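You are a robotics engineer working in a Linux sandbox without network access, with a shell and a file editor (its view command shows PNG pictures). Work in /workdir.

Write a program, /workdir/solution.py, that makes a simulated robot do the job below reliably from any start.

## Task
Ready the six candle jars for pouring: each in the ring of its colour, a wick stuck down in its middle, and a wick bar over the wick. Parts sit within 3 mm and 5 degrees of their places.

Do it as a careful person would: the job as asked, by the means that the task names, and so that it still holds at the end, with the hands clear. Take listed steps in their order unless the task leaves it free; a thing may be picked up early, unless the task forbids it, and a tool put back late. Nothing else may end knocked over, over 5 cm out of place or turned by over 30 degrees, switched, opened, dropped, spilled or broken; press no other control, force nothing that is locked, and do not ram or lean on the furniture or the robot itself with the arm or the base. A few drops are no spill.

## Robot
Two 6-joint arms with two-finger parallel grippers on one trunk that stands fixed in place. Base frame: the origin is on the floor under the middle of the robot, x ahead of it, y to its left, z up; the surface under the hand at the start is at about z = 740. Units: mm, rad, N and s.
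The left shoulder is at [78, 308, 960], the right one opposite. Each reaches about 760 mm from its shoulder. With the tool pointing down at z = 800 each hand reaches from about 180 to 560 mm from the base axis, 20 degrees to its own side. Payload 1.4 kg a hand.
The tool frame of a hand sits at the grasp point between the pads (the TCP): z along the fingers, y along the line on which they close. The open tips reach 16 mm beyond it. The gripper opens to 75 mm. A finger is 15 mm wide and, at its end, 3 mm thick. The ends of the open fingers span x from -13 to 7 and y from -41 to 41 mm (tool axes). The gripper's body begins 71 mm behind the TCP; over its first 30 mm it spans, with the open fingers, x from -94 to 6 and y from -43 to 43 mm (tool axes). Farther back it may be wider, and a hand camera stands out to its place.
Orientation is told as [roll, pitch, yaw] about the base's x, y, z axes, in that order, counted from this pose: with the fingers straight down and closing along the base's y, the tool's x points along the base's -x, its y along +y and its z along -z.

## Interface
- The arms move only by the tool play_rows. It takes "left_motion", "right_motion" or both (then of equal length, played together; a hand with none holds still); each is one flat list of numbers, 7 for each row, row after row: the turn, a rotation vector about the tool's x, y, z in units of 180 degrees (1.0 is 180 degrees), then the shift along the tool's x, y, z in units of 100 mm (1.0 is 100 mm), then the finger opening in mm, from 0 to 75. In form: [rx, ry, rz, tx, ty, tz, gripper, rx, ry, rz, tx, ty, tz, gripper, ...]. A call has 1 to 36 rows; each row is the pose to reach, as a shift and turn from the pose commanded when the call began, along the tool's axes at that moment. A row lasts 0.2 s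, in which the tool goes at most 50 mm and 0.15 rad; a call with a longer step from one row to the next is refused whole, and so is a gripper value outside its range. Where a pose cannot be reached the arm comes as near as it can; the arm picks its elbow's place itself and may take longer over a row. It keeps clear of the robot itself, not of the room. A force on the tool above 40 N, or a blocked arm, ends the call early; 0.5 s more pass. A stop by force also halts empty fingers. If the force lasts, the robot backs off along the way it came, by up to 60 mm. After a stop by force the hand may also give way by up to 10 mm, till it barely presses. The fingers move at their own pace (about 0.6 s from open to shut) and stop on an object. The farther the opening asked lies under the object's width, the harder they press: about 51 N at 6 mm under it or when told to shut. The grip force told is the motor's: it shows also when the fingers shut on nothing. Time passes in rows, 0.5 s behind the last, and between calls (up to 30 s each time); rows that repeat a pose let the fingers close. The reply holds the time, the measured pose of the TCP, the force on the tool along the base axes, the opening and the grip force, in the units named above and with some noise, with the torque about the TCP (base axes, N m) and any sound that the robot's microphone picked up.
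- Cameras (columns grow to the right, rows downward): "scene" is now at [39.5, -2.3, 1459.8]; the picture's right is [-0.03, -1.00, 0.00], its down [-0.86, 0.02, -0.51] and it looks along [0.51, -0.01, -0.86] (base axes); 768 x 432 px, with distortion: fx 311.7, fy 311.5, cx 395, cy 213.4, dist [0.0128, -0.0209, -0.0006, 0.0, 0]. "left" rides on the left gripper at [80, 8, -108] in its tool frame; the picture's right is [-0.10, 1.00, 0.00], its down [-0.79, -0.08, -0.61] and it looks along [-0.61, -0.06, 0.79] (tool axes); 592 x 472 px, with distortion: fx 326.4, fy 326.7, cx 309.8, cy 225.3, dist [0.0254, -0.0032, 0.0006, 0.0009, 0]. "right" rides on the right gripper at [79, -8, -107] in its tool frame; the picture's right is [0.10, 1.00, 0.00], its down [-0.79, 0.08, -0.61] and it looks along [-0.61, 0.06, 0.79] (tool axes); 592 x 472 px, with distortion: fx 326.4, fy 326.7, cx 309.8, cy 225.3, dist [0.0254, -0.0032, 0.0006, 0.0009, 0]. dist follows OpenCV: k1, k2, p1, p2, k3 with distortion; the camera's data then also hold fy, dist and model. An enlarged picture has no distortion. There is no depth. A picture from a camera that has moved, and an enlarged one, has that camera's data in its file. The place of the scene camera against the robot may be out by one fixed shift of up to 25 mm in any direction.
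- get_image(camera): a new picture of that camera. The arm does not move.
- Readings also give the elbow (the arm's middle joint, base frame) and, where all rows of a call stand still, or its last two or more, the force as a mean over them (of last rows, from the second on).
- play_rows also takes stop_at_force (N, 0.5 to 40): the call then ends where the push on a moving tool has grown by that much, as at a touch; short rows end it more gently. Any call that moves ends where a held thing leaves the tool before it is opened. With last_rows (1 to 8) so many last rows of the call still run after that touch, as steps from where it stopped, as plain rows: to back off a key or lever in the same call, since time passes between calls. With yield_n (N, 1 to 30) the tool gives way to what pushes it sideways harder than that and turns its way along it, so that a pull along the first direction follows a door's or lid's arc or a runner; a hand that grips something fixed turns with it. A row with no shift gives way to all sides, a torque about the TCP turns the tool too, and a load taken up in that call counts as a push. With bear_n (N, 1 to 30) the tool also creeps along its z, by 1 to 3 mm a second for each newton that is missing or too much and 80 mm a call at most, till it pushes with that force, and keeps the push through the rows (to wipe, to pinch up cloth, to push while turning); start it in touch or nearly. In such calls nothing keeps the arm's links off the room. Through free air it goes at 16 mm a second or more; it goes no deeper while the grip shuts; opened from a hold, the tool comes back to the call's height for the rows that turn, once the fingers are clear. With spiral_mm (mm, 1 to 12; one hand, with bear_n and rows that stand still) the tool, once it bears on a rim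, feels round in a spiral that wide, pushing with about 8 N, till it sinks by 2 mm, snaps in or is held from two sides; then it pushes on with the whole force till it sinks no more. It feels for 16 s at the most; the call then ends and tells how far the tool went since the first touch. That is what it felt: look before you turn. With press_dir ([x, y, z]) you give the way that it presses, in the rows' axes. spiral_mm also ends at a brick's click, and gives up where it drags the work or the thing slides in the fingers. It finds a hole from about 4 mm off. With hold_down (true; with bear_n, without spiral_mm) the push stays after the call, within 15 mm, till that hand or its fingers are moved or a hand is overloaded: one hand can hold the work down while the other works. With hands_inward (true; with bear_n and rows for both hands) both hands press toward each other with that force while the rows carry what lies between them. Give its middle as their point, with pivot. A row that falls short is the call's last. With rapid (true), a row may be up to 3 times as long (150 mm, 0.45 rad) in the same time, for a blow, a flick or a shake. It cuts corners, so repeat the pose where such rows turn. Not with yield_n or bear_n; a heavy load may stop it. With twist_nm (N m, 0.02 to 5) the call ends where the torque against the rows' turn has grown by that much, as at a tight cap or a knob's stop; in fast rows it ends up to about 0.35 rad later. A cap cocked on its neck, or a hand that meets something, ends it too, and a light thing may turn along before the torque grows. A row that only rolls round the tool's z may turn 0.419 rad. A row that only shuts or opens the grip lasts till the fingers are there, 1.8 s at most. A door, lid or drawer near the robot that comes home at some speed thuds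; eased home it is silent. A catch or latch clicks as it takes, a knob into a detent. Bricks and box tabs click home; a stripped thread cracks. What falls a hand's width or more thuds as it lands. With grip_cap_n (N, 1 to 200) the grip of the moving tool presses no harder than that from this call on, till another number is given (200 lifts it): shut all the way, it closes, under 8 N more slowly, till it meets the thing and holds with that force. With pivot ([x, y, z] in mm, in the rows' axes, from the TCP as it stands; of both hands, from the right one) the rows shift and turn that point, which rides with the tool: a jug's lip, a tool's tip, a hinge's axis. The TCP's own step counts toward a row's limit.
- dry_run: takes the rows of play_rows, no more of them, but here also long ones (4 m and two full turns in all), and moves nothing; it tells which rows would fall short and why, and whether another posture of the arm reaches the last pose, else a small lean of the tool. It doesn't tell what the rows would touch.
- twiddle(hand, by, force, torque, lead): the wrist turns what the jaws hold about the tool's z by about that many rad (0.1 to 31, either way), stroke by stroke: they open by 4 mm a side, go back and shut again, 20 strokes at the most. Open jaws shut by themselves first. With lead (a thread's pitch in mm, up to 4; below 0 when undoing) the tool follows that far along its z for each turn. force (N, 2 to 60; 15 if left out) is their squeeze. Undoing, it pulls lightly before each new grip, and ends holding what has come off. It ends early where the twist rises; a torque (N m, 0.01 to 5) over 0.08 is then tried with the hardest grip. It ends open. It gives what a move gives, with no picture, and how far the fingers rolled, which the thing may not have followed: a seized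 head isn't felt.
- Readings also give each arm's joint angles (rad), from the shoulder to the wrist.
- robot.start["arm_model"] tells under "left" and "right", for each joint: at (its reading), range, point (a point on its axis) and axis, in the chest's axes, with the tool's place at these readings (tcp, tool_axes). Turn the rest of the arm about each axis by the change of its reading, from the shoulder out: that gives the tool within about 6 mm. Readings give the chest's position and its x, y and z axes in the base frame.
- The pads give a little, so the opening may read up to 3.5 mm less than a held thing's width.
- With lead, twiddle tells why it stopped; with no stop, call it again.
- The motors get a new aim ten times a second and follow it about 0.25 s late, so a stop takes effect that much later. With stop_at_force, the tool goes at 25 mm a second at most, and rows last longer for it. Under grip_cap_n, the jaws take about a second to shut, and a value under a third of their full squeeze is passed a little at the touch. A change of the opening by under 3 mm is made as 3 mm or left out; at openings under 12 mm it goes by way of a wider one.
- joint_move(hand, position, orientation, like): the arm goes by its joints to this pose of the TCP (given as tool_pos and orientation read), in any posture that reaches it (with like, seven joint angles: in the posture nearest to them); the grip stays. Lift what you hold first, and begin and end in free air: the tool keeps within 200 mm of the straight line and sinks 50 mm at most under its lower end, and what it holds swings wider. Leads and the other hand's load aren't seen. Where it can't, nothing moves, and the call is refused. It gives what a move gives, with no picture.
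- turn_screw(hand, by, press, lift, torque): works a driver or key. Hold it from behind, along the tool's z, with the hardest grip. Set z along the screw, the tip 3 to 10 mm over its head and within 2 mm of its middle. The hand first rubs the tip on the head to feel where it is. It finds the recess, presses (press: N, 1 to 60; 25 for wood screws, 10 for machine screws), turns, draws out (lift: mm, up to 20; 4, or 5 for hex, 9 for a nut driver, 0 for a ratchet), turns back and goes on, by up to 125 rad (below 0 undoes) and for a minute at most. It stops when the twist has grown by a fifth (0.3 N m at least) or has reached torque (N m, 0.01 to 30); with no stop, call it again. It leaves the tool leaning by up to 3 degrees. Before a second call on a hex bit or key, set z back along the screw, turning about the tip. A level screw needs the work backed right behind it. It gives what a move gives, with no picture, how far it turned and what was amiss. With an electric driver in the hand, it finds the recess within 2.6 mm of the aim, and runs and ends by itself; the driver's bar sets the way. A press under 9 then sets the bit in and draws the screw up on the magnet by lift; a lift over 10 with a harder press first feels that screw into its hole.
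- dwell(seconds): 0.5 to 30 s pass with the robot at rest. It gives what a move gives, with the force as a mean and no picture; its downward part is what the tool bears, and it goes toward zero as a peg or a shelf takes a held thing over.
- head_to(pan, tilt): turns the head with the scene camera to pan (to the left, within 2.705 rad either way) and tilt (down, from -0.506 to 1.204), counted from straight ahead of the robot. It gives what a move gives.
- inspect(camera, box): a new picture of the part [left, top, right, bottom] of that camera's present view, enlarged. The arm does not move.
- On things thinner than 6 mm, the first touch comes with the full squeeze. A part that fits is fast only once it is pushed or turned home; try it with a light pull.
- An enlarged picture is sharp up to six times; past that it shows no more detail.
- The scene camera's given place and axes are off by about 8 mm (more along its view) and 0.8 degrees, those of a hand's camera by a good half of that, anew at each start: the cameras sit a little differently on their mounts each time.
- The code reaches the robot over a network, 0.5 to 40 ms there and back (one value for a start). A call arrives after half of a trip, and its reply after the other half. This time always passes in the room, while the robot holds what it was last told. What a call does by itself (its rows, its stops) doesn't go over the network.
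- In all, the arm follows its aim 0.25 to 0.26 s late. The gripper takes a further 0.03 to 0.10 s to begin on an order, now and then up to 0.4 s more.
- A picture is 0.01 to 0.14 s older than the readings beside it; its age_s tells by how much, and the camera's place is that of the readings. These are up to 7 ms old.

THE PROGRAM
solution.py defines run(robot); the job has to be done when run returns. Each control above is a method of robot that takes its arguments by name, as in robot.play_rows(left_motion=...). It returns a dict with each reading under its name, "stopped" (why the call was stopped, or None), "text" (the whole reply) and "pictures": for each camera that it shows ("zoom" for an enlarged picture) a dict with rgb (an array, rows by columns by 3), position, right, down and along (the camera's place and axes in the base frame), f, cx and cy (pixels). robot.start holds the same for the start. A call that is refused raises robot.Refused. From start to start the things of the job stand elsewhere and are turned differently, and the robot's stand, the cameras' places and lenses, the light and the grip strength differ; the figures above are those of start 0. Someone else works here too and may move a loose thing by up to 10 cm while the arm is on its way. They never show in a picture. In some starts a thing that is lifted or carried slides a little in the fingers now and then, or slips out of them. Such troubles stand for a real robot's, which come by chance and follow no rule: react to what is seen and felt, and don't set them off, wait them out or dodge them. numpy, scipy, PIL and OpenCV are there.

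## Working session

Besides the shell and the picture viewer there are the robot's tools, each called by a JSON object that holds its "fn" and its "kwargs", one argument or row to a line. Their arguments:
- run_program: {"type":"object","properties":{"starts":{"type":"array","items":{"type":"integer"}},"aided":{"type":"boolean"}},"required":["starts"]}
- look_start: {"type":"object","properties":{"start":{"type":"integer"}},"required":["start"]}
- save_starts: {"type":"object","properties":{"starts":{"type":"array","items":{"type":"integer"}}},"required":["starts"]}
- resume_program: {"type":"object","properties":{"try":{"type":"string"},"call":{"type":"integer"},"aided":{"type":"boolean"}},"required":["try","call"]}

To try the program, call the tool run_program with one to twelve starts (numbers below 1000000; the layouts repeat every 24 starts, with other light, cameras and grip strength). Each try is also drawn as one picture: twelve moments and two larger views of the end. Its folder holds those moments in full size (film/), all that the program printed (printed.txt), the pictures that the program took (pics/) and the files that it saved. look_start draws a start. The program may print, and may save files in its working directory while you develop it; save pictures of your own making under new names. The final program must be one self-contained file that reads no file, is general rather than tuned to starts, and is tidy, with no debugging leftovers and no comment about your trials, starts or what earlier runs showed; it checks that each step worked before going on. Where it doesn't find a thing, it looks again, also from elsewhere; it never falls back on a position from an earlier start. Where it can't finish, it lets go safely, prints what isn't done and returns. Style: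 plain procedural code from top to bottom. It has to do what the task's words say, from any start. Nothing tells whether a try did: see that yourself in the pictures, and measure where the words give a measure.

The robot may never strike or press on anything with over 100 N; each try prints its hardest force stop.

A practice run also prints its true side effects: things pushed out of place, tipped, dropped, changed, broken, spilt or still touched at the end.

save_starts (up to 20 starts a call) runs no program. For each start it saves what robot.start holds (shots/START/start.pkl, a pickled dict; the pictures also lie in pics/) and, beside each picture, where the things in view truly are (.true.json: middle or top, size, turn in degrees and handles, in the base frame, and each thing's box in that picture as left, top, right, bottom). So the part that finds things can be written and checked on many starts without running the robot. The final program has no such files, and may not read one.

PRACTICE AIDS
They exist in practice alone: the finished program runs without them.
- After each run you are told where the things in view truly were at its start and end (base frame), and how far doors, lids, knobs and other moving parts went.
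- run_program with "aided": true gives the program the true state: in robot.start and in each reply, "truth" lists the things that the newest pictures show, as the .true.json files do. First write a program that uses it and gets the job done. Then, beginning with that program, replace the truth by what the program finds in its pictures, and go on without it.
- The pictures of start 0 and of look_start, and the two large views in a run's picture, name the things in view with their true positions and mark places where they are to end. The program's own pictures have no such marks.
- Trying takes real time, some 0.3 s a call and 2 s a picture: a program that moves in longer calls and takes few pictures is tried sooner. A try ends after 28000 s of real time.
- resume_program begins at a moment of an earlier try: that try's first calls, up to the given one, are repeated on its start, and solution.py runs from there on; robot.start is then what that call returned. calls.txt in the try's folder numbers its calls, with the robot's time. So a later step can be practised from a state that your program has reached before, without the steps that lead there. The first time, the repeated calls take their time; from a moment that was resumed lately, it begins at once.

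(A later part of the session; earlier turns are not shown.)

```bash
cd /workdir && cat src/a_geom.py src/b_shapes.py
```

```text
"""Ready six candle jars: jars into their rings, wicks into the jars, bars over the wicks.

Units are mm, rad and N. A pose is a 4 x 4 matrix. The world is the robot's base frame, tied to
the ring board: both arms and the scene camera are calibrated against its rings.
"""
from collections import Counter
from functools import lru_cache
from itertools import combinations, product
from types import SimpleNamespace

import cv2
import numpy as np
from scipy.optimize import least_squares
from scipy.spatial import ConvexHull
from scipy.spatial.transform import Rotation

# ---------------------------------------------------------------- geometry

DEG = np.pi / 180
EZ = np.array([0.0, 0.0, 1.0])


def rx(a):
    c, s = np.cos(a), np.sin(a)
    return np.array([[1, 0, 0], [0, c, -s], [0, s, c]])


def ry(a):
    c, s = np.cos(a), np.sin(a)
    return np.array([[c, 0, s], [0, 1, 0], [-s, 0, c]])


def rz(a):
    c, s = np.cos(a), np.sin(a)
    return np.array([[c, -s, 0], [s, c, 0], [0, 0, 1]])


def rot(vector):
    return cv2.Rodrigues(np.asarray(vector, float))[0]


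def rotvec(R):
    return Rotation.from_matrix(R).as_rotvec()


def pose(p=(0, 0, 0), R=np.eye(3)):
    T = np.eye(4)
    T[:3, :3], T[:3, 3] = R, p
    return T


def inv(T):
    return pose(-T[:3, :3].T @ T[:3, 3], T[:3, :3].T)


def apply(T, points):
    return np.asarray(points) @ T[:3, :3].T + T[:3, 3]


def nudged(T, step):
    """T shifted by step[:3] and turned about its own origin by step[3:], both in outer axes."""
    return pose(T[:3, 3] + step[:3], rot(step[3:]) @ T[:3, :3])


def shifted(T, shift):
    return pose(T[:3, 3] + shift, T[:3, :3])


def step_to(A, B):
    """The step for which nudged(A, step) is B."""
    return np.r_[B[:3, 3] - A[:3, 3], rotvec(B[:3, :3] @ A[:3, :3].T)]


def unit(v):
    return v / (np.linalg.norm(v, axis=-1, keepdims=True) + 1e-12)


def wrap(angle, period=2 * np.pi):
    return (angle + period / 2) % period - period / 2


def heading(v):
    return np.arctan2(v[1], v[0])


def lean(T):
    """Angle between a thing's own z and the vertical."""
    return np.arccos(np.clip(T[2, 2], -1, 1))


def upright(T):
    return pose(T[:3, 3], rz(heading(T[:3, 0])))


# ---------------------------------------------------------------- the arm's kinematics
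# Joints: yaw, shoulder, elbow, wrist pitch, wrist swing, roll. With all at 0 the tool points down.

SIDE = {"left": 1, "right": -1}
DOWN = np.diag([-1.0, 1.0, -1.0])
UPPER_ARM, FOREARM, WRIST = 264.0, np.array([245.0, 0, 60]), 74.0
TO_TCP = np.array([-44, 0, -166.3])
STRAIGHT = -np.arctan2(FOREARM[0], FOREARM[2])
Q_MIN = np.array([-2.5, -1.5, STRAIGHT + 0.12, -3.05, -1.48, -2.01])
Q_MAX = np.array([2.5, 2.0, 1.42, -0.07, 1.48, 2.01])


def shoulder(hand):
    return np.array([60.0, 300.0 * SIDE[hand], 960.0])


def chain(hand, q):
    """The tool's pose, and a point on and the direction of each joint's axis."""
    R0 = rz(q[0])
    R1 = R0 @ ry(q[1])
    R2 = R1 @ ry(q[2])
    R3 = R2 @ ry(q[3])
    R4 = R3 @ rx(q[4])
    R5 = R4 @ rz(q[5])
    points = np.cumsum([shoulder(hand), 20 * R0[:, 0], UPPER_ARM * R1[:, 2], R2 @ FOREARM,
                        -WRIST * R3[:, 2], np.zeros(3)], axis=0)
    axes = np.array([EZ, R0[:, 1], R0[:, 1], R0[:, 1], R3[:, 0], R4[:, 2]])
    return pose(points[5] + R5 @ TO_TCP, R5 @ DOWN), points, axes


def forward(hand, q):
    return chain(hand, q)[0]


def inverse(hand, T):
    """Joint angles for a tool pose; out of reach, the elbow comes out straight."""
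    R = T[:3, :3] @ DOWN
    w = T[:3, 3] - R @ TO_TCP - shoulder(hand)
    yaw = heading(w)
    M = rz(-yaw) @ R
    pitch = np.arctan2(M[0, 2], M[2, 2])
    r = np.hypot(w[0], w[1]) - 20 + WRIST * np.sin(pitch)
    z = w[2] + WRIST * np.cos(pitch)
    fore = np.linalg.norm(FOREARM)
    bend = np.arccos(np.clip((r * r + z * z - UPPER_ARM ** 2 - fore ** 2) / (2 * UPPER_ARM * fore), -1, 1))
    lift = np.arctan2(r, z) - np.arctan2(fore * np.sin(bend), UPPER_ARM + fore * np.cos(bend))
    elbow = bend + STRAIGHT
    return np.array([yaw, lift, elbow, pitch - lift - elbow, -np.arcsin(np.clip(M[1, 2], -1, 1)),
                     np.arctan2(M[1, 0], M[1, 1])])


def elbow_bend(q):
    return q[..., 2] - STRAIGHT


def within_limits(q, margin=0.0):
    return bool(np.all(q > Q_MIN + margin) and np.all(q < Q_MAX - margin))


def tool_axes(yaw, tilt, roll=0.0):
    """Fingers tilted from straight down toward the heading yaw, the camera on the low side."""
    return rz(yaw) @ rx(roll) @ ry(-tilt) @ DOWN


def gravity_torque(hand, q):
    """What the arm's own weight loads each joint with, in N m."""
    T, points, axes = chain(hand, q)
    centres = np.vstack([(points[1:4] + points[2:5]) / 2, points[4], apply(T, [-40, 0, -100])])
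    mass = np.array([1.47, 0.98, 0.47, 0.4, 0.6])
    carried = np.arange(1, 6) >= np.arange(6)[:, None]
    lever = ((centres - points[:, None]) * (mass * carried)[..., None]).sum(1)
    return -9.81e-3 * (axes[:, 0] * lever[:, 1] - axes[:, 1] * lever[:, 0])


# ---------------------------------------------------------------- shapes
# A part's origin is the middle of its underside, the board's and the card's the middle of its top.

TABLE = 740.0
BOARD_HALF, BOARD_TOP = np.array([95.0, 140.0]), 760.0
CARD_HALF, CARD_TOP = np.array([95.0, 55.0]), 745.0
RINGS = np.array([[x, y, 0] for x in (46.0, -46.0) for y in (92.0, 0.0, -92.0)])
RING_OUTER, POCKET_RADIUS, POCKET_DEPTH = 37.0, 29.0, 8.0
JAR_RADIUS, JAR_BORE, JAR_HEIGHT, JAR_FLOOR = 28.0, 25.0, 60.0, 6.0
TAB_RADIUS, TAB_HEIGHT, WICK_RADIUS, WICK_HEIGHT = 10.0, 1.9, 1.4, 88.0
BAR_HALF, BAR_HEIGHT, BOSS_HALF, BOSS_HEIGHT = np.array([38.0, 8.5]), 14.0, np.array([22.0, 8.5]), 4.0
SLOT_HALF = np.array([8.0, 3.5])
JAR_FLANK, JAR_FOOT = (26.9, 27.8), 26.0


def circle(radius, z, count):
    a = (np.arange(count) + 0.5) * 2 * np.pi / count
    return np.c_[radius * np.cos(a), radius * np.sin(a), np.full(count, z)]


def prism(radius, low, high, count=16):
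    return np.vstack([circle(radius, low, count), circle(radius, high, count)])


def block(half, low, high):
    return np.array([[x * half[0], y * half[1], z] for x in (-1, 1) for y in (-1, 1) for z in (low, high)])


# The corners of each shape's convex pieces.
PIECES = {
    "jar": [prism(JAR_RADIUS, 0, JAR_HEIGHT, 24)],
    "wick": [prism(TAB_RADIUS, 0, TAB_HEIGHT, 12), prism(WICK_RADIUS, 0, WICK_HEIGHT, 4)],
    "bar": [block(BAR_HALF, BOSS_HEIGHT, BAR_HEIGHT), block(BOSS_HALF, 0, BOSS_HEIGHT)],
}


def hand_pieces(hand, width):
    """Both fingers, the gripper's body, its motor, the camera's stalk and the camera, in tool axes."""
    profile = [(6, 16, 2.5), (-3, 15, 2.5), (6, 0, 5), (-18, 0, 5), (6, -64, 26), (-60, -44, 12), (-80, -64, 12)]
    fingers = [np.array([[x, side * (width / 2 + t), z] for x, z, thick in profile for t in (0, thick)])
               for side in (-1, 1)]
    y = 8 * SIDE[hand]
    camera = np.array([[x, y + t, z] for x, z in ((100, -124), (86, -106), (66, -120), (84, -138)) for t in (-14, 14)])
    return fingers + [block((50, 43), -95, -58) + [-44, 0, 0], prism(30, -190, -93, 8) + [-44, 0, 0],
                      block((45, 10), -132, -116) + [30, y, 0], camera]


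def skin(pieces, spacing):
    """Points all over the faces of convex pieces."""
    points = []
    for corners in pieces:
        for a, b, c in corners[ConvexHull(corners).simplices]:
            count = int(max(np.linalg.norm([b - a, c - a, c - b], axis=1)) / spacing) + 1
            i, j = np.triu_indices(count + 1)
            points.append(a + np.outer(count - j, b - a) / count + np.outer(i, c - a) / count)
    points = np.vstack(list(pieces) + points)
    return points[np.unique(np.round(points / spacing), axis=0, return_index=True)[1]]


@lru_cache(None)
def part_skin(kind):
    return skin(PIECES[kind], 5.0)


@lru_cache(None)
def hand_skin(hand, width):
    """Points on the fingers, and on the rest of the hand."""
    pieces = hand_pieces(hand, width)
    return skin(pieces[:2], 4.0), skin(pieces[2:], 6.0)


def round_edge(radius, z, up, outward, eye, count):
    """Points and tangents of the circle between a flat face (up: +-1) and a round one (outward: +-1)."""
    points, radial = circle(radius, z, count), circle(1, 0, count)
    view = unit(eye - points)
    seen = (up * view[:, 2] > 0.03) | ((outward > 0) & ((radial * view).sum(1) > 0.1))
    return points[seen], np.cross(EZ, radial)[seen]


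def straight_edge(a, b, spacing=3.0):
    count = max(3, int(np.linalg.norm(b - a) / spacing))
    return a + np.outer((np.arange(count) + 1) / (count + 1), b - a), np.tile(unit(b - a), (count, 1))


def flanks(radii, low, high, eye, spacing=3.0):
    """The two lines along which a round body stands out against its background."""
    spread = np.arccos(min(1.0, radii[1] / np.hypot(eye[0], eye[1])))
    sides = [rz(heading(eye) + side * spread)[:, 0] for side in (-1, 1)]
    return [straight_edge(radii[0] * side + low * EZ, radii[1] * side + high * EZ, spacing) for side in sides]


def block_edges(half, low, high, eye, top_only=False):
    corners = block(half, low, high)
    facing = [[eye[k] < corners[0, k] - 3, eye[k] > corners[7, k] + 3] for k in range(3)]
    edges = []
    for i in range(8):
        bits = (i >> 2, i >> 1 & 1, i & 1)
        for k in range(3):
            if not bits[k] and any(facing[m][bits[m]] for m in range(3) if m != k):
                if not top_only or (bits[2] and facing[2][1]):
                    edges.append(straight_edge(corners[i], corners[i + (4 >> k)], min(3.0, half[0] / 3)))
    return edges


def outline(kind, eye):
    """Points and tangents of the edges that a shape shows to an eye, all in the shape's own axes."""
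    if kind == "jar":
        edges = [round_edge(JAR_RADIUS, JAR_HEIGHT, 1, 1, eye, 48), round_edge(JAR_BORE, JAR_HEIGHT, 1, -1, eye, 48),
                 round_edge(JAR_FOOT, 0, -1, 1, eye, 36)] + flanks(JAR_FLANK, 0, JAR_HEIGHT, eye)
    elif kind == "wick":
        edges = [round_edge(TAB_RADIUS, TAB_HEIGHT, 1, 1, eye, 32), round_edge(TAB_RADIUS, 0, -1, 1, eye, 24)]
        edges += flanks((WICK_RADIUS, WICK_RADIUS), 10, WICK_HEIGHT - 2, eye)
    elif kind == "wick end":
        edges = flanks((WICK_RADIUS, WICK_RADIUS), WICK_HEIGHT - 22, WICK_HEIGHT - 2, eye, 1.5)
    elif kind == "bar":
        edges = block_edges(BAR_HALF, BOSS_HEIGHT, BAR_HEIGHT, eye) + block_edges(SLOT_HALF, 0, BAR_HEIGHT, eye, True)
    elif kind == "card":
        edges = block_edges(CARD_HALF, TABLE - CARD_TOP, 0, eye, True)
    elif kind == "ring":
        edges = [round_edge(RING_OUTER, 0, 1, -1, eye, 48), round_edge(POCKET_RADIUS, 0, 1, -1, eye, 48)]
    else:
        rings = [(middle, outline("ring", eye - middle)) for middle in RINGS]
        edges = [(points[::2] + middle, tangents[::2]) for middle, (points, tangents) in rings]
    return np.vstack([e[0] for e in edges]), np.vstack([e[1] for e in edges])


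# Obstacles are upright columns. Their footprint is what lies within thickness of the line that runs
# round a rectangle at the distance radius: a box, a disc or a ring.

def column(T, top, half=(0, 0), thickness=0.0, radius=0.0):
    return [T[0, 3], T[1, 3], heading(T[:3, 0]), half[0], half[1], thickness, radius, top]


def plan_distances(columns, points):
    """Seen from above, how far each point (across) is from each column (down)."""
    x, y, yaw, half_x, half_y, thickness, radius, _ = np.array(columns).T[..., None]
    dx, dy, c, s = points[:, 0] - x, points[:, 1] - y, np.cos(yaw), np.sin(yaw)
    u, v = np.maximum(np.abs(c * dx + s * dy) - half_x, 0), np.maximum(np.abs(c * dy - s * dx) - half_y, 0)
    return np.maximum(np.abs(np.sqrt(u * u + v * v) - radius) - thickness, 0)


def clearance(columns, points, enough=20.0):
    """The least distance of these points from the columns, up to enough."""
    columns, centre = np.array(columns), points.mean(0)
    spread = np.linalg.norm(points[:, :2] - centre[:2], axis=1).max()
    near = plan_distances(columns, centre[None])[:, 0] < spread + enough
    near &= columns[:, -1] > points[:, 2].min() - enough
    if not near.any():
        return enough
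    columns = columns[near]
    points = points[points[:, 2] < columns[:, -1].max() + enough]
    above = np.maximum(points[:, 2] - columns[:, -1:], 0)
    return min(enough, np.sqrt(np.min(plan_distances(columns, points) ** 2 + above ** 2)))


def columns_of(kind, T):
    """A part as obstacles."""
    z = T[2, 3]
    if kind == "jar" and lean(T) < 5 * DEG:
        return [column(T, z + JAR_HEIGHT, thickness=(JAR_RADIUS - JAR_BORE) / 2, radius=(JAR_RADIUS + JAR_BORE) / 2)]
    if kind == "wick" and lean(T) < 5 * DEG:
        return [column(T, z + TAB_HEIGHT, thickness=TAB_RADIUS), column(T, z + WICK_HEIGHT, thickness=WICK_RADIUS)]
    corners = apply(T, np.vstack(PIECES[kind]))
    centre, size, turn = cv2.minAreaRect(corners[:, :2].astype(np.float32))
    return [column(pose([*centre, 0], rz(turn * DEG)), corners[:, 2].max(), np.array(size) / 2)]
```

```bash
cd /workdir && cat src/c_vision.py src/d_arm.py
```

```text
# ---------------------------------------------------------------- pictures and edge fitting

def make_view(picture):
    """A picture with its camera, and its edges as double-angle vectors of at most unit length."""
    axes = Rotation.from_matrix(np.array([picture[k] for k in ("right", "down", "along")], float).T).as_matrix()
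    rgb = cv2.GaussianBlur(np.asarray(picture["rgb"], np.float32), (0, 0), 0.7)
    gx, gy = (cv2.Scharr(rgb, -1, dx, 1 - dx) / 32 for dx in (1, 0))
    edges = np.dstack([(gx * gx - gy * gy).sum(2), 2 * (gx * gy).sum(2)])
    power = np.hypot(edges[..., 0], edges[..., 1])
    noise = 6 * np.median(power) + 4
    edges /= (cv2.dilate(power, np.ones((3, 3))) + noise)[..., None]
    return SimpleNamespace(
        given=pose(picture["position"], axes), camera=pose(picture["position"], axes), rgb=rgb, edges=edges,
        noise=np.sqrt(noise), masked=np.zeros(power.shape, np.uint8), dist=picture.get("dist"),
        focal=np.array([picture["f"], picture.get("fy") or picture["f"]]), middle=np.array([picture["cx"], picture["cy"]]))


def project(view, points):
    v = (points - view.camera[:3, 3]) @ view.camera[:3, :3]
    n = v[..., :2] / np.maximum(v[..., 2:], 5.0)
    if view.dist is not None:
        k1, k2, p1, p2 = view.dist[:4]
        x, y = np.clip(n[..., 0], -1.5, 1.5), np.clip(n[..., 1], -1.5, 1.5)
        r2 = x * x + y * y
        n = n * (1 + k1 * r2 + k2 * r2 * r2)[..., None] + np.stack(
            [2 * p1 * x * y + p2 * (r2 + 2 * x * x), p1 * (r2 + 2 * y * y) + 2 * p2 * x * y], -1)
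    return n * view.focal + view.middle


def sample(image, pixels):
    """The image at an array of pixel positions; zero outside it."""
    grid = np.asarray(pixels, np.float32)
    values = cv2.remap(image, grid.reshape(-1, grid.shape[-2], 2), None, cv2.INTER_LINEAR)
    return values.reshape(grid.shape[:-1] + image.shape[2:])


def cover(view, pieces, margin=3):
    """Mask of the picture's pixels that these convex pieces cover."""
    mask = np.zeros(view.masked.shape, np.uint8)
    for corners in pieces:
        if ((corners - view.camera[:3, 3]) @ view.camera[:3, 2]).min() > 10:
            hull = cv2.convexHull(np.clip(project(view, corners), -4000, 4000).astype(np.int32))
            cv2.fillConvexPoly(mask, hull, 1)
    return cv2.dilate(mask, np.ones((2 * margin + 1,) * 2, np.uint8))


def visible_outline(view, kind, T, hidden):
    """The outline in the shape's own axes, without what is off the picture or hidden."""
    points, tangents = outline(kind, apply(inv(T), view.camera[:3, 3]))
    if len(points) == 0:
        return points, tangents
    free = cv2.copyMakeBorder(1 - hidden[4:-4, 4:-4], 4, 4, 4, 4, cv2.BORDER_CONSTANT).astype(np.float32)
    seen = sample(free, project(view, apply(T, points))) > 0.5
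    return points[seen], tangents[seen]


def image_outline(view, points, tangents):
    """Pixels and unit normals of an outline."""
    pixels = project(view, points)
    along = unit(project(view, points + 0.3 * tangents) - pixels)
    return pixels, along[..., ::-1] * [1, -1]


def shift_rates(view, points, normals, T, spread):
    """How many pixels each edge point moves across its edge for each column of spread."""
    pixels = project(view, points)
    moves = spread[:3].T[:, None] + np.cross(spread[3:].T[:, None], points - T[:3, 3])
    return (((project(view, points + 1e-3 * moves) - pixels) * normals).sum(-1) * 1e3).T


def search(view, kind, T, spread, hidden):
    """Coarse to fine, the w for which the outline at nudged(T, spread @ w) lies best on edges."""
    rng, size = np.random.default_rng(0), spread.shape[1]
    local, local_tangents = visible_outline(view, kind, T, np.zeros_like(hidden))
    if len(local) < 12:
        return np.zeros(size)
    keep = rng.permutation(len(local))[:140]
    arms, tangents = local[keep] @ T[:3, :3].T, local_tangents[keep] @ T[:3, :3].T
    rates = shift_rates(view, arms + T[:3, 3], image_outline(view, arms + T[:3, 3], tangents)[1], T, spread)
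    metric = rates.T @ rates / len(rates)
    reach = np.sqrt(np.clip(np.linalg.eigvalsh(metric), 0, None))
    blur = 1.0
    while np.prod(np.maximum(1, 2.5 * reach / blur)) > 1500:
        blur *= 1.3
    edges = view.edges * (1 - hidden[..., None])
    w = np.vstack([np.zeros(size), rng.uniform(-2.2, 2.2, (1500, size))])
    while True:
        steps = w @ spread.T
        turns = Rotation.from_rotvec(steps[:, 3:]).as_matrix().transpose(0, 2, 1)
        pixels, n = image_outline(view, arms @ turns + (T[:3, 3] + steps[:, :3])[:, None], tangents @ turns)
        found = sample(cv2.GaussianBlur(edges, (0, 0), blur) * max(1.0, blur / 1.2), pixels)
        score = (found[..., 0] * (n[..., 0] ** 2 - n[..., 1] ** 2) + found[..., 1] * 2 * n[..., 0] * n[..., 1]).mean(1)
        w = w[np.argsort(0.004 * (w * w).sum(1) - score)[:25]]
        if blur < 0.8:
            return w[0]
        jitter = np.linalg.cholesky(np.linalg.inv(4 * np.eye(size) + metric / blur ** 2))
        w = np.vstack([w, np.repeat(w, 24, axis=0) + rng.normal(0, 0.8, (600, size)) @ jitter.T])
        blur *= 0.65


def edge_offsets(view, pixels, normals, reach):
    """How far along each normal the nearest clear edge lies, in pixels; NaN where there is none."""
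    s = np.arange(-reach - 1, reach + 1.01, 0.25)
    line = pixels[:, None] + normals[:, None] * s[:, None]
    colours = sample(view.rgb, line)
    slope = np.linalg.norm(colours[:, 4:] - colours[:, :-4], axis=2)
    s, found = s[2:-2], sample(view.edges, line)[:, 2:-2]
    double = np.c_[normals[:, 0] ** 2 - normals[:, 1] ** 2, 2 * normals[:, 0] * normals[:, 1]]
    aligned = (found * double[:, None]).sum(2) > 0.3
    peak = aligned[:, 2:-2] & (slope[:, 2:-2] >= np.max([slope[:, k:k + len(s) - 4] for k in range(5)], axis=0))
    merit = np.where(peak, np.sqrt(slope[:, 2:-2]) / (1 + (s[2:-2] / reach) ** 2), 0)
    best, rows = merit.argmax(1) + 2, np.arange(len(pixels))
    weight = np.clip(slope - 0.7 * slope[rows, best][:, None], 0, None) * (np.abs(s - s[best][:, None]) < 1.1) + 1e-9
    return np.where(merit.max(1) > 0, (weight * s).sum(1) / weight.sum(1), np.nan)


def fit(view, kind, T, spread, hidden=None):
    """Fits a shape to the picture's edges, near T.

    The columns of spread are the steps by which it may be off. The result has the pose, the number
    of edge points in view, the share of them that lie on an edge, and the fit's information matrix.
    """
    hidden = view.masked if hidden is None else view.masked | hidden
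    w = search(view, kind, T, spread, hidden)
    near = np.clip(0.65 * view.focal[0] / np.linalg.norm((T - view.camera)[:3, 3]), 1.0, 1.6)
    for reach in (3.0, 2.0, 1.5, 1.5, 1.5):
        at = nudged(T, spread @ w)
        local, tangents = visible_outline(view, kind, at, hidden)
        if len(local) < 12:
            return SimpleNamespace(pose=T, count=0, support=0.0, information=np.zeros((6, 6)))
        points = apply(at, local)
        pixels, normals = image_outline(view, points, tangents @ at[:3, :3].T)
        offsets = np.nan_to_num(edge_offsets(view, pixels, normals, reach), nan=99.0)
        weight = (offsets < 9) / (1 + (offsets / (0.4 * reach)) ** 2)
        rates = shift_rates(view, points, normals, at, np.eye(6))
        information = rates.T @ (rates * weight[:, None])
        pull = spread.T @ rates.T @ (weight * offsets) - w
        w = w + np.linalg.solve(spread.T @ information @ spread + np.eye(len(w)), pull)
    return SimpleNamespace(pose=nudged(T, spread @ w), count=len(local), support=np.mean(np.abs(offsets) < near),
                           information=information)


def leeway(shift, turn=0.0, axes=np.eye(3)):
    """A spread for fit: how far a pose may be off along and about three axes."""
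    sizes = np.r_[np.broadcast_to(shift, 3), np.broadcast_to(turn, 3)]
    return (np.kron(np.eye(2), axes) * sizes)[:, sizes > 0]


def scan(view, kind, turns, places):
    """How well a shape's outline lies on the picture's edges, for each of many turns (down) and places (across)."""
    edges, scores = cv2.GaussianBlur(view.edges, (0, 0), 1.2), np.zeros((len(turns), len(places)))
    size = 0.3 * (view.camera[2, 3] - TABLE)
    tiles = np.floor(places[:, 0] / size) * 1000 + np.floor(places[:, 1] / size)
    for tile in np.unique(tiles):
        part = places[tiles == tile]
        for k, R in enumerate(turns):
            T = pose(part.mean(0), R)
            local, tangents = outline(kind, apply(inv(T), view.camera[:3, 3]))
            skip = max(1, len(local) // 50)
            arms = local[::skip] @ R.T
            n = image_outline(view, arms + T[:3, 3], tangents[::skip] @ R.T)[1]
            double = np.c_[n[:, 0] ** 2 - n[:, 1] ** 2, 2 * n[:, 0] * n[:, 1]].ravel() / len(n)
            found = sample(edges, project(view, part[:, None] + arms))
            scores[k, tiles == tile] = found.reshape(len(part), -1) @ double
    return scores


def grid(low, high, spacing, z):
    x, y = np.meshgrid(np.arange(low[0], high[0], spacing), np.arange(low[1], high[1], spacing))
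    return np.c_[x.ravel(), y.ravel(), np.full(x.size, z)]


# ---------------------------------------------------------------- the arms
# An arm's calibration holds, in this order: shift and turn of its base, five joint offsets,
# four joints' sag for each N m, shift and turn of its camera.

USUAL_CALIBRATION = np.r_[np.zeros(4), -0.8 * DEG, np.zeros(6), 0.4e-3, 1.0e-3, 6e-3, 23e-3, np.zeros(6)]
CALIBRATION_SCATTER = np.r_[25, 25, 8, 0.5 * DEG, 0.7 * DEG, [1.2 * DEG] * 3, [3 * DEG] * 3,
                            0.4e-3, 0.7e-3, 4e-3, 10e-3, 4, 4, 8, [0.35 * DEG] * 3]
YAW_PLAY = 0.15 * DEG
FRICTION = np.array([4, 14, 9, 6, 7, 6]) * 1e-3  # how far a sliding joint trails its command
JITTER = np.array([3, 4, 5, 3.5, 2.3, 2.5]) * 1e-3  # how far from its mark a joint comes to rest
USUAL_BIAS = np.array([0, 1, -4, 1, 0, 0]) * 1e-3  # command less reading at which a joint bears no friction
STIFFNESS = np.array([80, 80, 80, 10, 10, 10.0])  # N m / rad
MOST_LEAD = 0.29  # a tool that is commanded to pitch farther ahead of where it is counts as blocked
OPEN = 75.0
TCP, CAMERA = np.zeros(3), np.array([80.0, 0, -107])


class Trouble(Exception):
    """A step did not work out; the scene has to be looked at anew."""


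def report(trouble):
    print("Setback: %s." % trouble)
    note("SETBACK", None, str(trouble))  # DEV


def make_arm(robot, hand):
    arm = SimpleNamespace(robot=robot, hand=hand, calibration=USUAL_CALIBRATION.copy(), sightings=[], slack=0.0,
                          aside=0.0, q=None, command=None, grip=OPEN, bias=None, hold=None, load=0.0)
    take_readings(arm, robot.start)
    return arm


def take_readings(arm, reply):
    """The joint angles are told coarsely; the finely told place of the tool sharpens them."""
    a, side = reply[arm.hand + "_joint angles"], SIDE[arm.hand]
    q = np.array([-side * a[0], a[1], a[3] - np.pi / 2, a[4] - np.pi / 2, side * (a[5] - np.pi / 2), side * a[6]])
    T, origins, axes = chain(arm.hand, q)
    q += np.linalg.pinv(np.cross(axes, T[:3, 3] - origins).T) @ (reply[arm.hand + "_tool_pos"] - T[:3, 3])
    if arm.q is not None:
        arm.slack = np.clip(arm.slack + q[0] - arm.q[0], -YAW_PLAY, YAW_PLAY)
    arm.q, arm.width, arm.force = q, reply[arm.hand + "_width"], np.array(reply[arm.hand + "_wrist_force"])


def joint_errors(hand, q, calibration, slack):
    return np.r_[-slack, calibration[6:11]] + np.r_[0, calibration[11:15], 0] * gravity_torque(hand, q)


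def base_error(hand, calibration):
    return nudged(pose(shoulder(hand)), calibration[:6]) @ pose(-shoulder(hand))


def true_pose(hand, q, calibration, slack):
    return base_error(hand, calibration) @ forward(hand, q + joint_errors(hand, q, calibration, slack))


def tool_pose(arm, q=None):
    """Where the tool truly is at these readings, or now."""
    return true_pose(arm.hand, arm.q if q is None else q, arm.calibration, arm.slack)


def joints_for(arm, T):
    """The readings at which the tool truly is at T."""
    q = inverse(arm.hand, inv(base_error(arm.hand, arm.calibration)) @ T)
    return q - joint_errors(arm.hand, q, arm.calibration, arm.slack) if q[2] > STRAIGHT else np.r_[q[:2], -np.pi, q[3:]]


def nearest_joints(arm, T):
    """The readings for T or, if that lies too far out, for the first pose in reach on the way to the shoulder."""
    q = joints_for(arm, T)
    while q[2] < Q_MIN[2] + 0.08:
        T = shifted(T, 2 * unit(shoulder(arm.hand) - T[:3, 3]))
        q = joints_for(arm, T)
    return q


def lead_for(arm, q, point, force):
    """How far the soft joints must be commanded ahead for a point of the tool to push upward with a force."""
    T, origins, axes = chain(arm.hand, q)
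    return force * np.cross(axes, apply(T, point) - origins)[:, 2] / 1000 / STIFFNESS


def synchronise(arm):
    """Rows count from the last command; this makes that command known by going to where the arm is."""
    arm.command, arm.bias = np.clip(arm.q, Q_MIN + [0, 0, 0.1, 0, 0, 0], Q_MAX), USUAL_BIAS.copy()
    T = forward(arm.hand, arm.command)
    angles = Rotation.from_matrix(T[:3, :3] @ DOWN).as_euler("xyz")
    try:
        take_readings(arm, arm.robot.joint_move(hand=arm.hand, position=T[:3, 3].tolist(), orientation=angles.tolist()))
    except arm.robot.Refused as refusal:
        print("The %s arm stays as it is: %s" % (arm.hand, refusal))


def play(arm, commands, rapid=False):
    """Plays joint commands, one for each row."""
    commands = np.clip(commands, Q_MIN - 0.02, Q_MAX + 0.02)
    for first in range(0, len(commands), 36):
        start, part, rows = inv(forward(arm.hand, arm.command)), commands[first:first + 36], []
        for q in part:
            T = start @ forward(arm.hand, q)
            rows += [*(rotvec(T[:3, :3]) / np.pi), *(T[:3, 3] / 100), arm.grip]
        try:
            reply = arm.robot.play_rows(rapid=rapid, **{arm.hand + "_motion": [float(v) for v in rows]})
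        except arm.robot.Refused as refusal:
            raise Trouble("a move was refused: %s" % refusal)
        arm.command = part[-1]
        take_readings(arm, reply)
        LOG.append(("play", arm.hand, reply["time_s"], arm.command.copy(), arm.q.copy(), arm.force, arm.width, reply["stopped"], {k:v for k,v in reply.items() if k in ("text","truth")}))  # DEV
        if reply["stopped"] or "out of reach" in reply["text"]:
            synchronise(arm)
            if reply["stopped"] or np.abs(commands[-1] - arm.q).max() > 0.08:
                raise Trouble(reply["stopped"] or "the %s arm fell short" % arm.hand)


def eased(hand, path, pace):
    """Rows along a joint path that start and end softly; pace is the share of the top speed.

    A nearly straight elbow is moved slowly, or else the arm is not where it is read to be for a while.
    """
    path = np.array(path)
    fine = np.vstack([np.linspace(a, b, 6, endpoint=False) for a, b in zip(path, path[1:])] + [path[-1:]])
    poses = [forward(hand, q) for q in fine]
    steps = np.array([step_to(a, b) for a, b in zip(poses, poses[1:])])
    cost = np.maximum(np.linalg.norm(steps[:, :3], axis=1) / 46, np.linalg.norm(steps[:, 3:], axis=1) / 0.138)
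    cost = np.maximum(cost, pace * np.abs(np.diff(12 / np.maximum(elbow_bend(fine), 0.15))))
    along = np.r_[0, np.cumsum(cost + 1e-9)]
    count = int(np.ceil(along[-1] / pace + min(2, 3 * along[-1])))
    speed = np.minimum(1, np.minimum(np.arange(count) + 1, count - np.arange(count)) / 3)
    marks = np.cumsum(speed) / speed.sum() * along[-1]
    return list(np.array([np.interp(marks, along, fine[:, j]) for j in range(6)]).T)


def follow(arm, legs, pace=1.0, free=True):
    """Moves along joint paths. Moving joints are led by their friction, the others are left at ease."""
    rows, command, last, way = [], arm.command, arm.q, np.zeros(6)
    for leg in legs:
        path = [command]
        for q in leg:
            moves = np.abs(q - last) > 1.5e-3
            way, last = np.where(moves, np.sign(q - last), way), np.where(moves, q, last)
            command = q + arm.bias + way * FRICTION + lead_for(arm, q, TCP, arm.load)
            path.append(command)
        rows += eased(arm.hand, path, pace)
    play(arm, rows)
    if free:
        arm.bias += np.abs(way) * np.clip(0.35 * (last - arm.q), -4e-3, 4e-3)


def straight(arm, A, B):
    """Joint path along the straight line between two tool poses."""
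    step = step_to(A, B)
    count = int(max(np.linalg.norm(step[:3]) / 15, np.linalg.norm(step[3:]) / 0.15)) + 1
    return [nearest_joints(arm, nudged(A, step * (k + 1) / count)) for k in range(count)]


def set_grip(arm, width):
    arm.grip = float(width)
    play(arm, [arm.command] * 2)


def point_rates(arm, point):
    """How a point that rides with the tool moves for each joint's turn, one column a joint."""
    T, origins, axes = chain(arm.hand, arm.q + joint_errors(arm.hand, arm.q, arm.calibration, arm.slack))
    return base_error(arm.hand, arm.calibration)[:3, :3] @ np.cross(axes, apply(T, point) - origins).T


def aim(arm, point, goal, tolerance, level=np.inf, tries=8):
    """Sets the wrist so that a point will meet its goal when the arm sinks by its shoulder alone.

    The line on which the fingers close is made level to within the given angle. The joints stick and
    slip, so as few as need be are moved, and each try ends a little off by chance; the first good one is kept.
    """
    joints, arc, bias = (3, 4) if level == np.inf else (3, 4, 5), point_rates(arm, point)[:, 1], arm.bias.copy()
    gauge = np.c_[np.eye(2), -arc[:2] / arc[2]] / tolerance
    for attempt in range(tries + 1):
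        tool, moves = tool_pose(arm), point_rates(arm, point)
        error = np.r_[gauge @ (goal - apply(tool, point)), -tool[2, 1] / level]
        if np.abs(error).max() < 1 + 0.06 * attempt or attempt == tries:
            arm.bias = bias
            return np.abs(error).max()
        rates = np.vstack([gauge @ moves, (point_rates(arm, point + [0, 1, 0]) - moves)[2] / level])
        options = []
        for used in (list(some) for count in (1, 2, 3) for some in combinations(joints, count)):
            change = np.linalg.solve(rates[:, used].T @ rates[:, used] + 200 * np.eye(len(used)), rates[:, used].T @ error)
            miss = np.sum((rates[:, used] @ change - error) ** 2) + np.sum((rates[:, used] * JITTER[used]) ** 2) / 2
            options.append((miss + 200 * change @ change, used, change))
        _, used, change = min(options, key=lambda option: option[0])
        q = arm.q.copy()
        q[used] += np.sign(change) * np.clip(np.abs(change), 3e-3, 0.08)
        follow(arm, [[q]], 0.4)


def sink(arm, point, z, free=False):
    """Lowers a point to a height by the shoulder alone, the steadiest way that the arm can move."""
    q = arm.q.copy()
    q[1] += (z - apply(tool_pose(arm), point)[2]) / point_rates(arm, point)[2, 1]
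    if q[1] > arm.q[1] + 2e-3:
        follow(arm, [[q]], 0.2, free)


def glide(arm, point, goal, free=False):
    """A short straight move of a point, by shoulder and wrist."""
    q, joints = arm.q.copy(), [1, 3, 4]
    q[joints] += np.linalg.solve(point_rates(arm, point)[:, joints], goal - apply(tool_pose(arm), point))
    follow(arm, [[q]], 0.2, free)


def bear_down(arm, point, force):
    """Pushes straight down through a point that rests on something, and gives the force that the joints allow."""
    lead = lead_for(arm, arm.q, point, -force)
    share = min(1.0, MOST_LEAD / abs(lead[1:4].sum()))
    pushing = arm.q + arm.bias + share * lead + np.tanh(share * lead / FRICTION) * FRICTION * [0, 1, 1, 1, 0, 0]
    play(arm, list(np.linspace(arm.command, pushing, 7)[1:]) + [pushing] * 3)
    return share * force


def relax(arm, rows):
    """Takes the commands back to where the joints are, so that none of them pushes."""
    play(arm, np.linspace(arm.command, arm.q + arm.bias, rows + 1)[1:], rapid=True)


def parked(arm):
    """The posture in which an arm is clear of the table and out of the scene camera's view."""
    return np.array([0.25 * SIDE[arm.hand], -0.38, 0.0, -0.15, 0, 0])


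def camera_pose(arm, sighting, calibration):
    mount = sighting.mount @ nudged(pose(), calibration[15:])
    return true_pose(arm.hand, sighting.q, calibration, sighting.slack) @ mount


def look(arm):
    """A view from the hand's camera, taken once the arm has settled, with the hand itself masked."""
    take_readings(arm, arm.robot.dwell(seconds=0.5 if elbow_bend(arm.q) > 30 * DEG else 3.0))
    reply = arm.robot.get_image(camera=arm.hand)
    picture = reply["pictures"][arm.hand]
    view = make_view(picture)
    view.sighting = SimpleNamespace(q=arm.q, slack=arm.slack, mount=inv(forward(arm.hand, arm.q)) @ view.given)
    view.camera, view.tool = camera_pose(arm, view.sighting, arm.calibration), tool_pose(arm)
    view.masked = cover(view, [apply(view.tool, piece) for piece in hand_pieces(arm.hand, arm.width)[:3]])
    log_view(view, ("look", arm.hand, pack(picture), vars(view.sighting).copy(), view.camera, view.tool, arm.width, reply.get('truth')))  # DEV
    return view


def calibrate(arm, board):
    """Fits the arm's calibration to all its sightings of the board, and gives each one's misfit."""
    def residuals(x):
        calibration = USUAL_CALIBRATION + x * CALIBRATION_SCATTER
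        seen = [s.weight @ step_to(board, camera_pose(arm, s, calibration) @ s.board) for s in arm.sightings]
        return np.concatenate(seen + [x])

    result = least_squares(residuals, (arm.calibration - USUAL_CALIBRATION) / CALIBRATION_SCATTER, max_nfev=6)
    arm.calibration = USUAL_CALIBRATION + result.x * CALIBRATION_SCATTER
    return np.sqrt(np.mean(result.fun[:6 * len(arm.sightings)].reshape(-1, 6) ** 2, axis=1))


def swivel(view, T, shift, turn):
    """The leeway of a thing in a view whose camera may be shifted and turned."""
    spread = leeway(shift, turn)
    spread[:3, 3:] = np.cross(spread[3:, 3:].T, T[:3, 3] - view.camera[:3, 3]).T
    return spread


def board_viewpoints(arm, board, count, seed):
    """Joint angles, as unlike each other as can be, from which the hand's camera sees the board."""
    rng, found = np.random.default_rng(seed), []
    for _ in range(1500):
        target = apply(board, rng.uniform(-1, 1, 3) * [25, 60, 0])
        yaw = heading(target - shoulder(arm.hand)) + rng.uniform(-85, 85) * DEG
        R = tool_axes(yaw, rng.uniform(0, 50) * DEG, rng.uniform(-12, 12) * DEG)
        T = pose(target - R @ (CAMERA + rng.uniform(220, 340) * unit(np.array([-0.3, 0, 1]))), R)
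        q = joints_for(arm, T)
        if within_limits(q, 0.12) and elbow_bend(q) > 42 * DEG and 900 < T[2, 3] and T[0, 3] < 600:
            found.append(q)
    found = np.array(found)
    scaled = (found - found.mean(0)) / found.std(0)
    chosen = [np.argmin((scaled ** 2).sum(1))]
    while len(chosen) < count:
        chosen.append(np.argmax(np.linalg.norm(scaled[:, None] - scaled[chosen], axis=2).min(1)))
    return sorted(found[chosen], key=lambda q: q[5])


def sight_board(arm, board):
    """Adds what the hand's camera sees of the board to the arm's calibration."""
    view = look(arm)
    seen = fit(view, "board", board, swivel(view, board, 8.0, (3 if len(arm.sightings) < 2 else 1.5) * DEG))
    if seen.count > 130 and seen.support > 0.75:
        scatter = np.linalg.inv(seen.information) + np.diag([0.3] * 3 + [0.05 * DEG] * 3) ** 2
        view.sighting.board = inv(view.camera) @ seen.pose
        view.sighting.weight = np.linalg.inv(np.linalg.cholesky(scatter))
        arm.sightings.append(view.sighting)
        calibrate(arm, board)


def calibrate_arm(arm, board):
    """Views the board from many sides, till enough of the sightings agree with each other."""
    for seed in (1, 2, 3):
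        for q in board_viewpoints(arm, board, 10, seed):
            follow(arm, [[q]])
            sight_board(arm, board)
        follow(arm, [[parked(arm)]])
        while arm.sightings and calibrate(arm, board).max() > 2.0:
            del arm.sightings[calibrate(arm, board).argmax()]
        note("calibrated", None, arm.hand, calibrate(arm, board))  # DEV
        if len(arm.sightings) >= 7:
            return
    raise Trouble("the %s hand's camera does not make out the board" % arm.hand)
```

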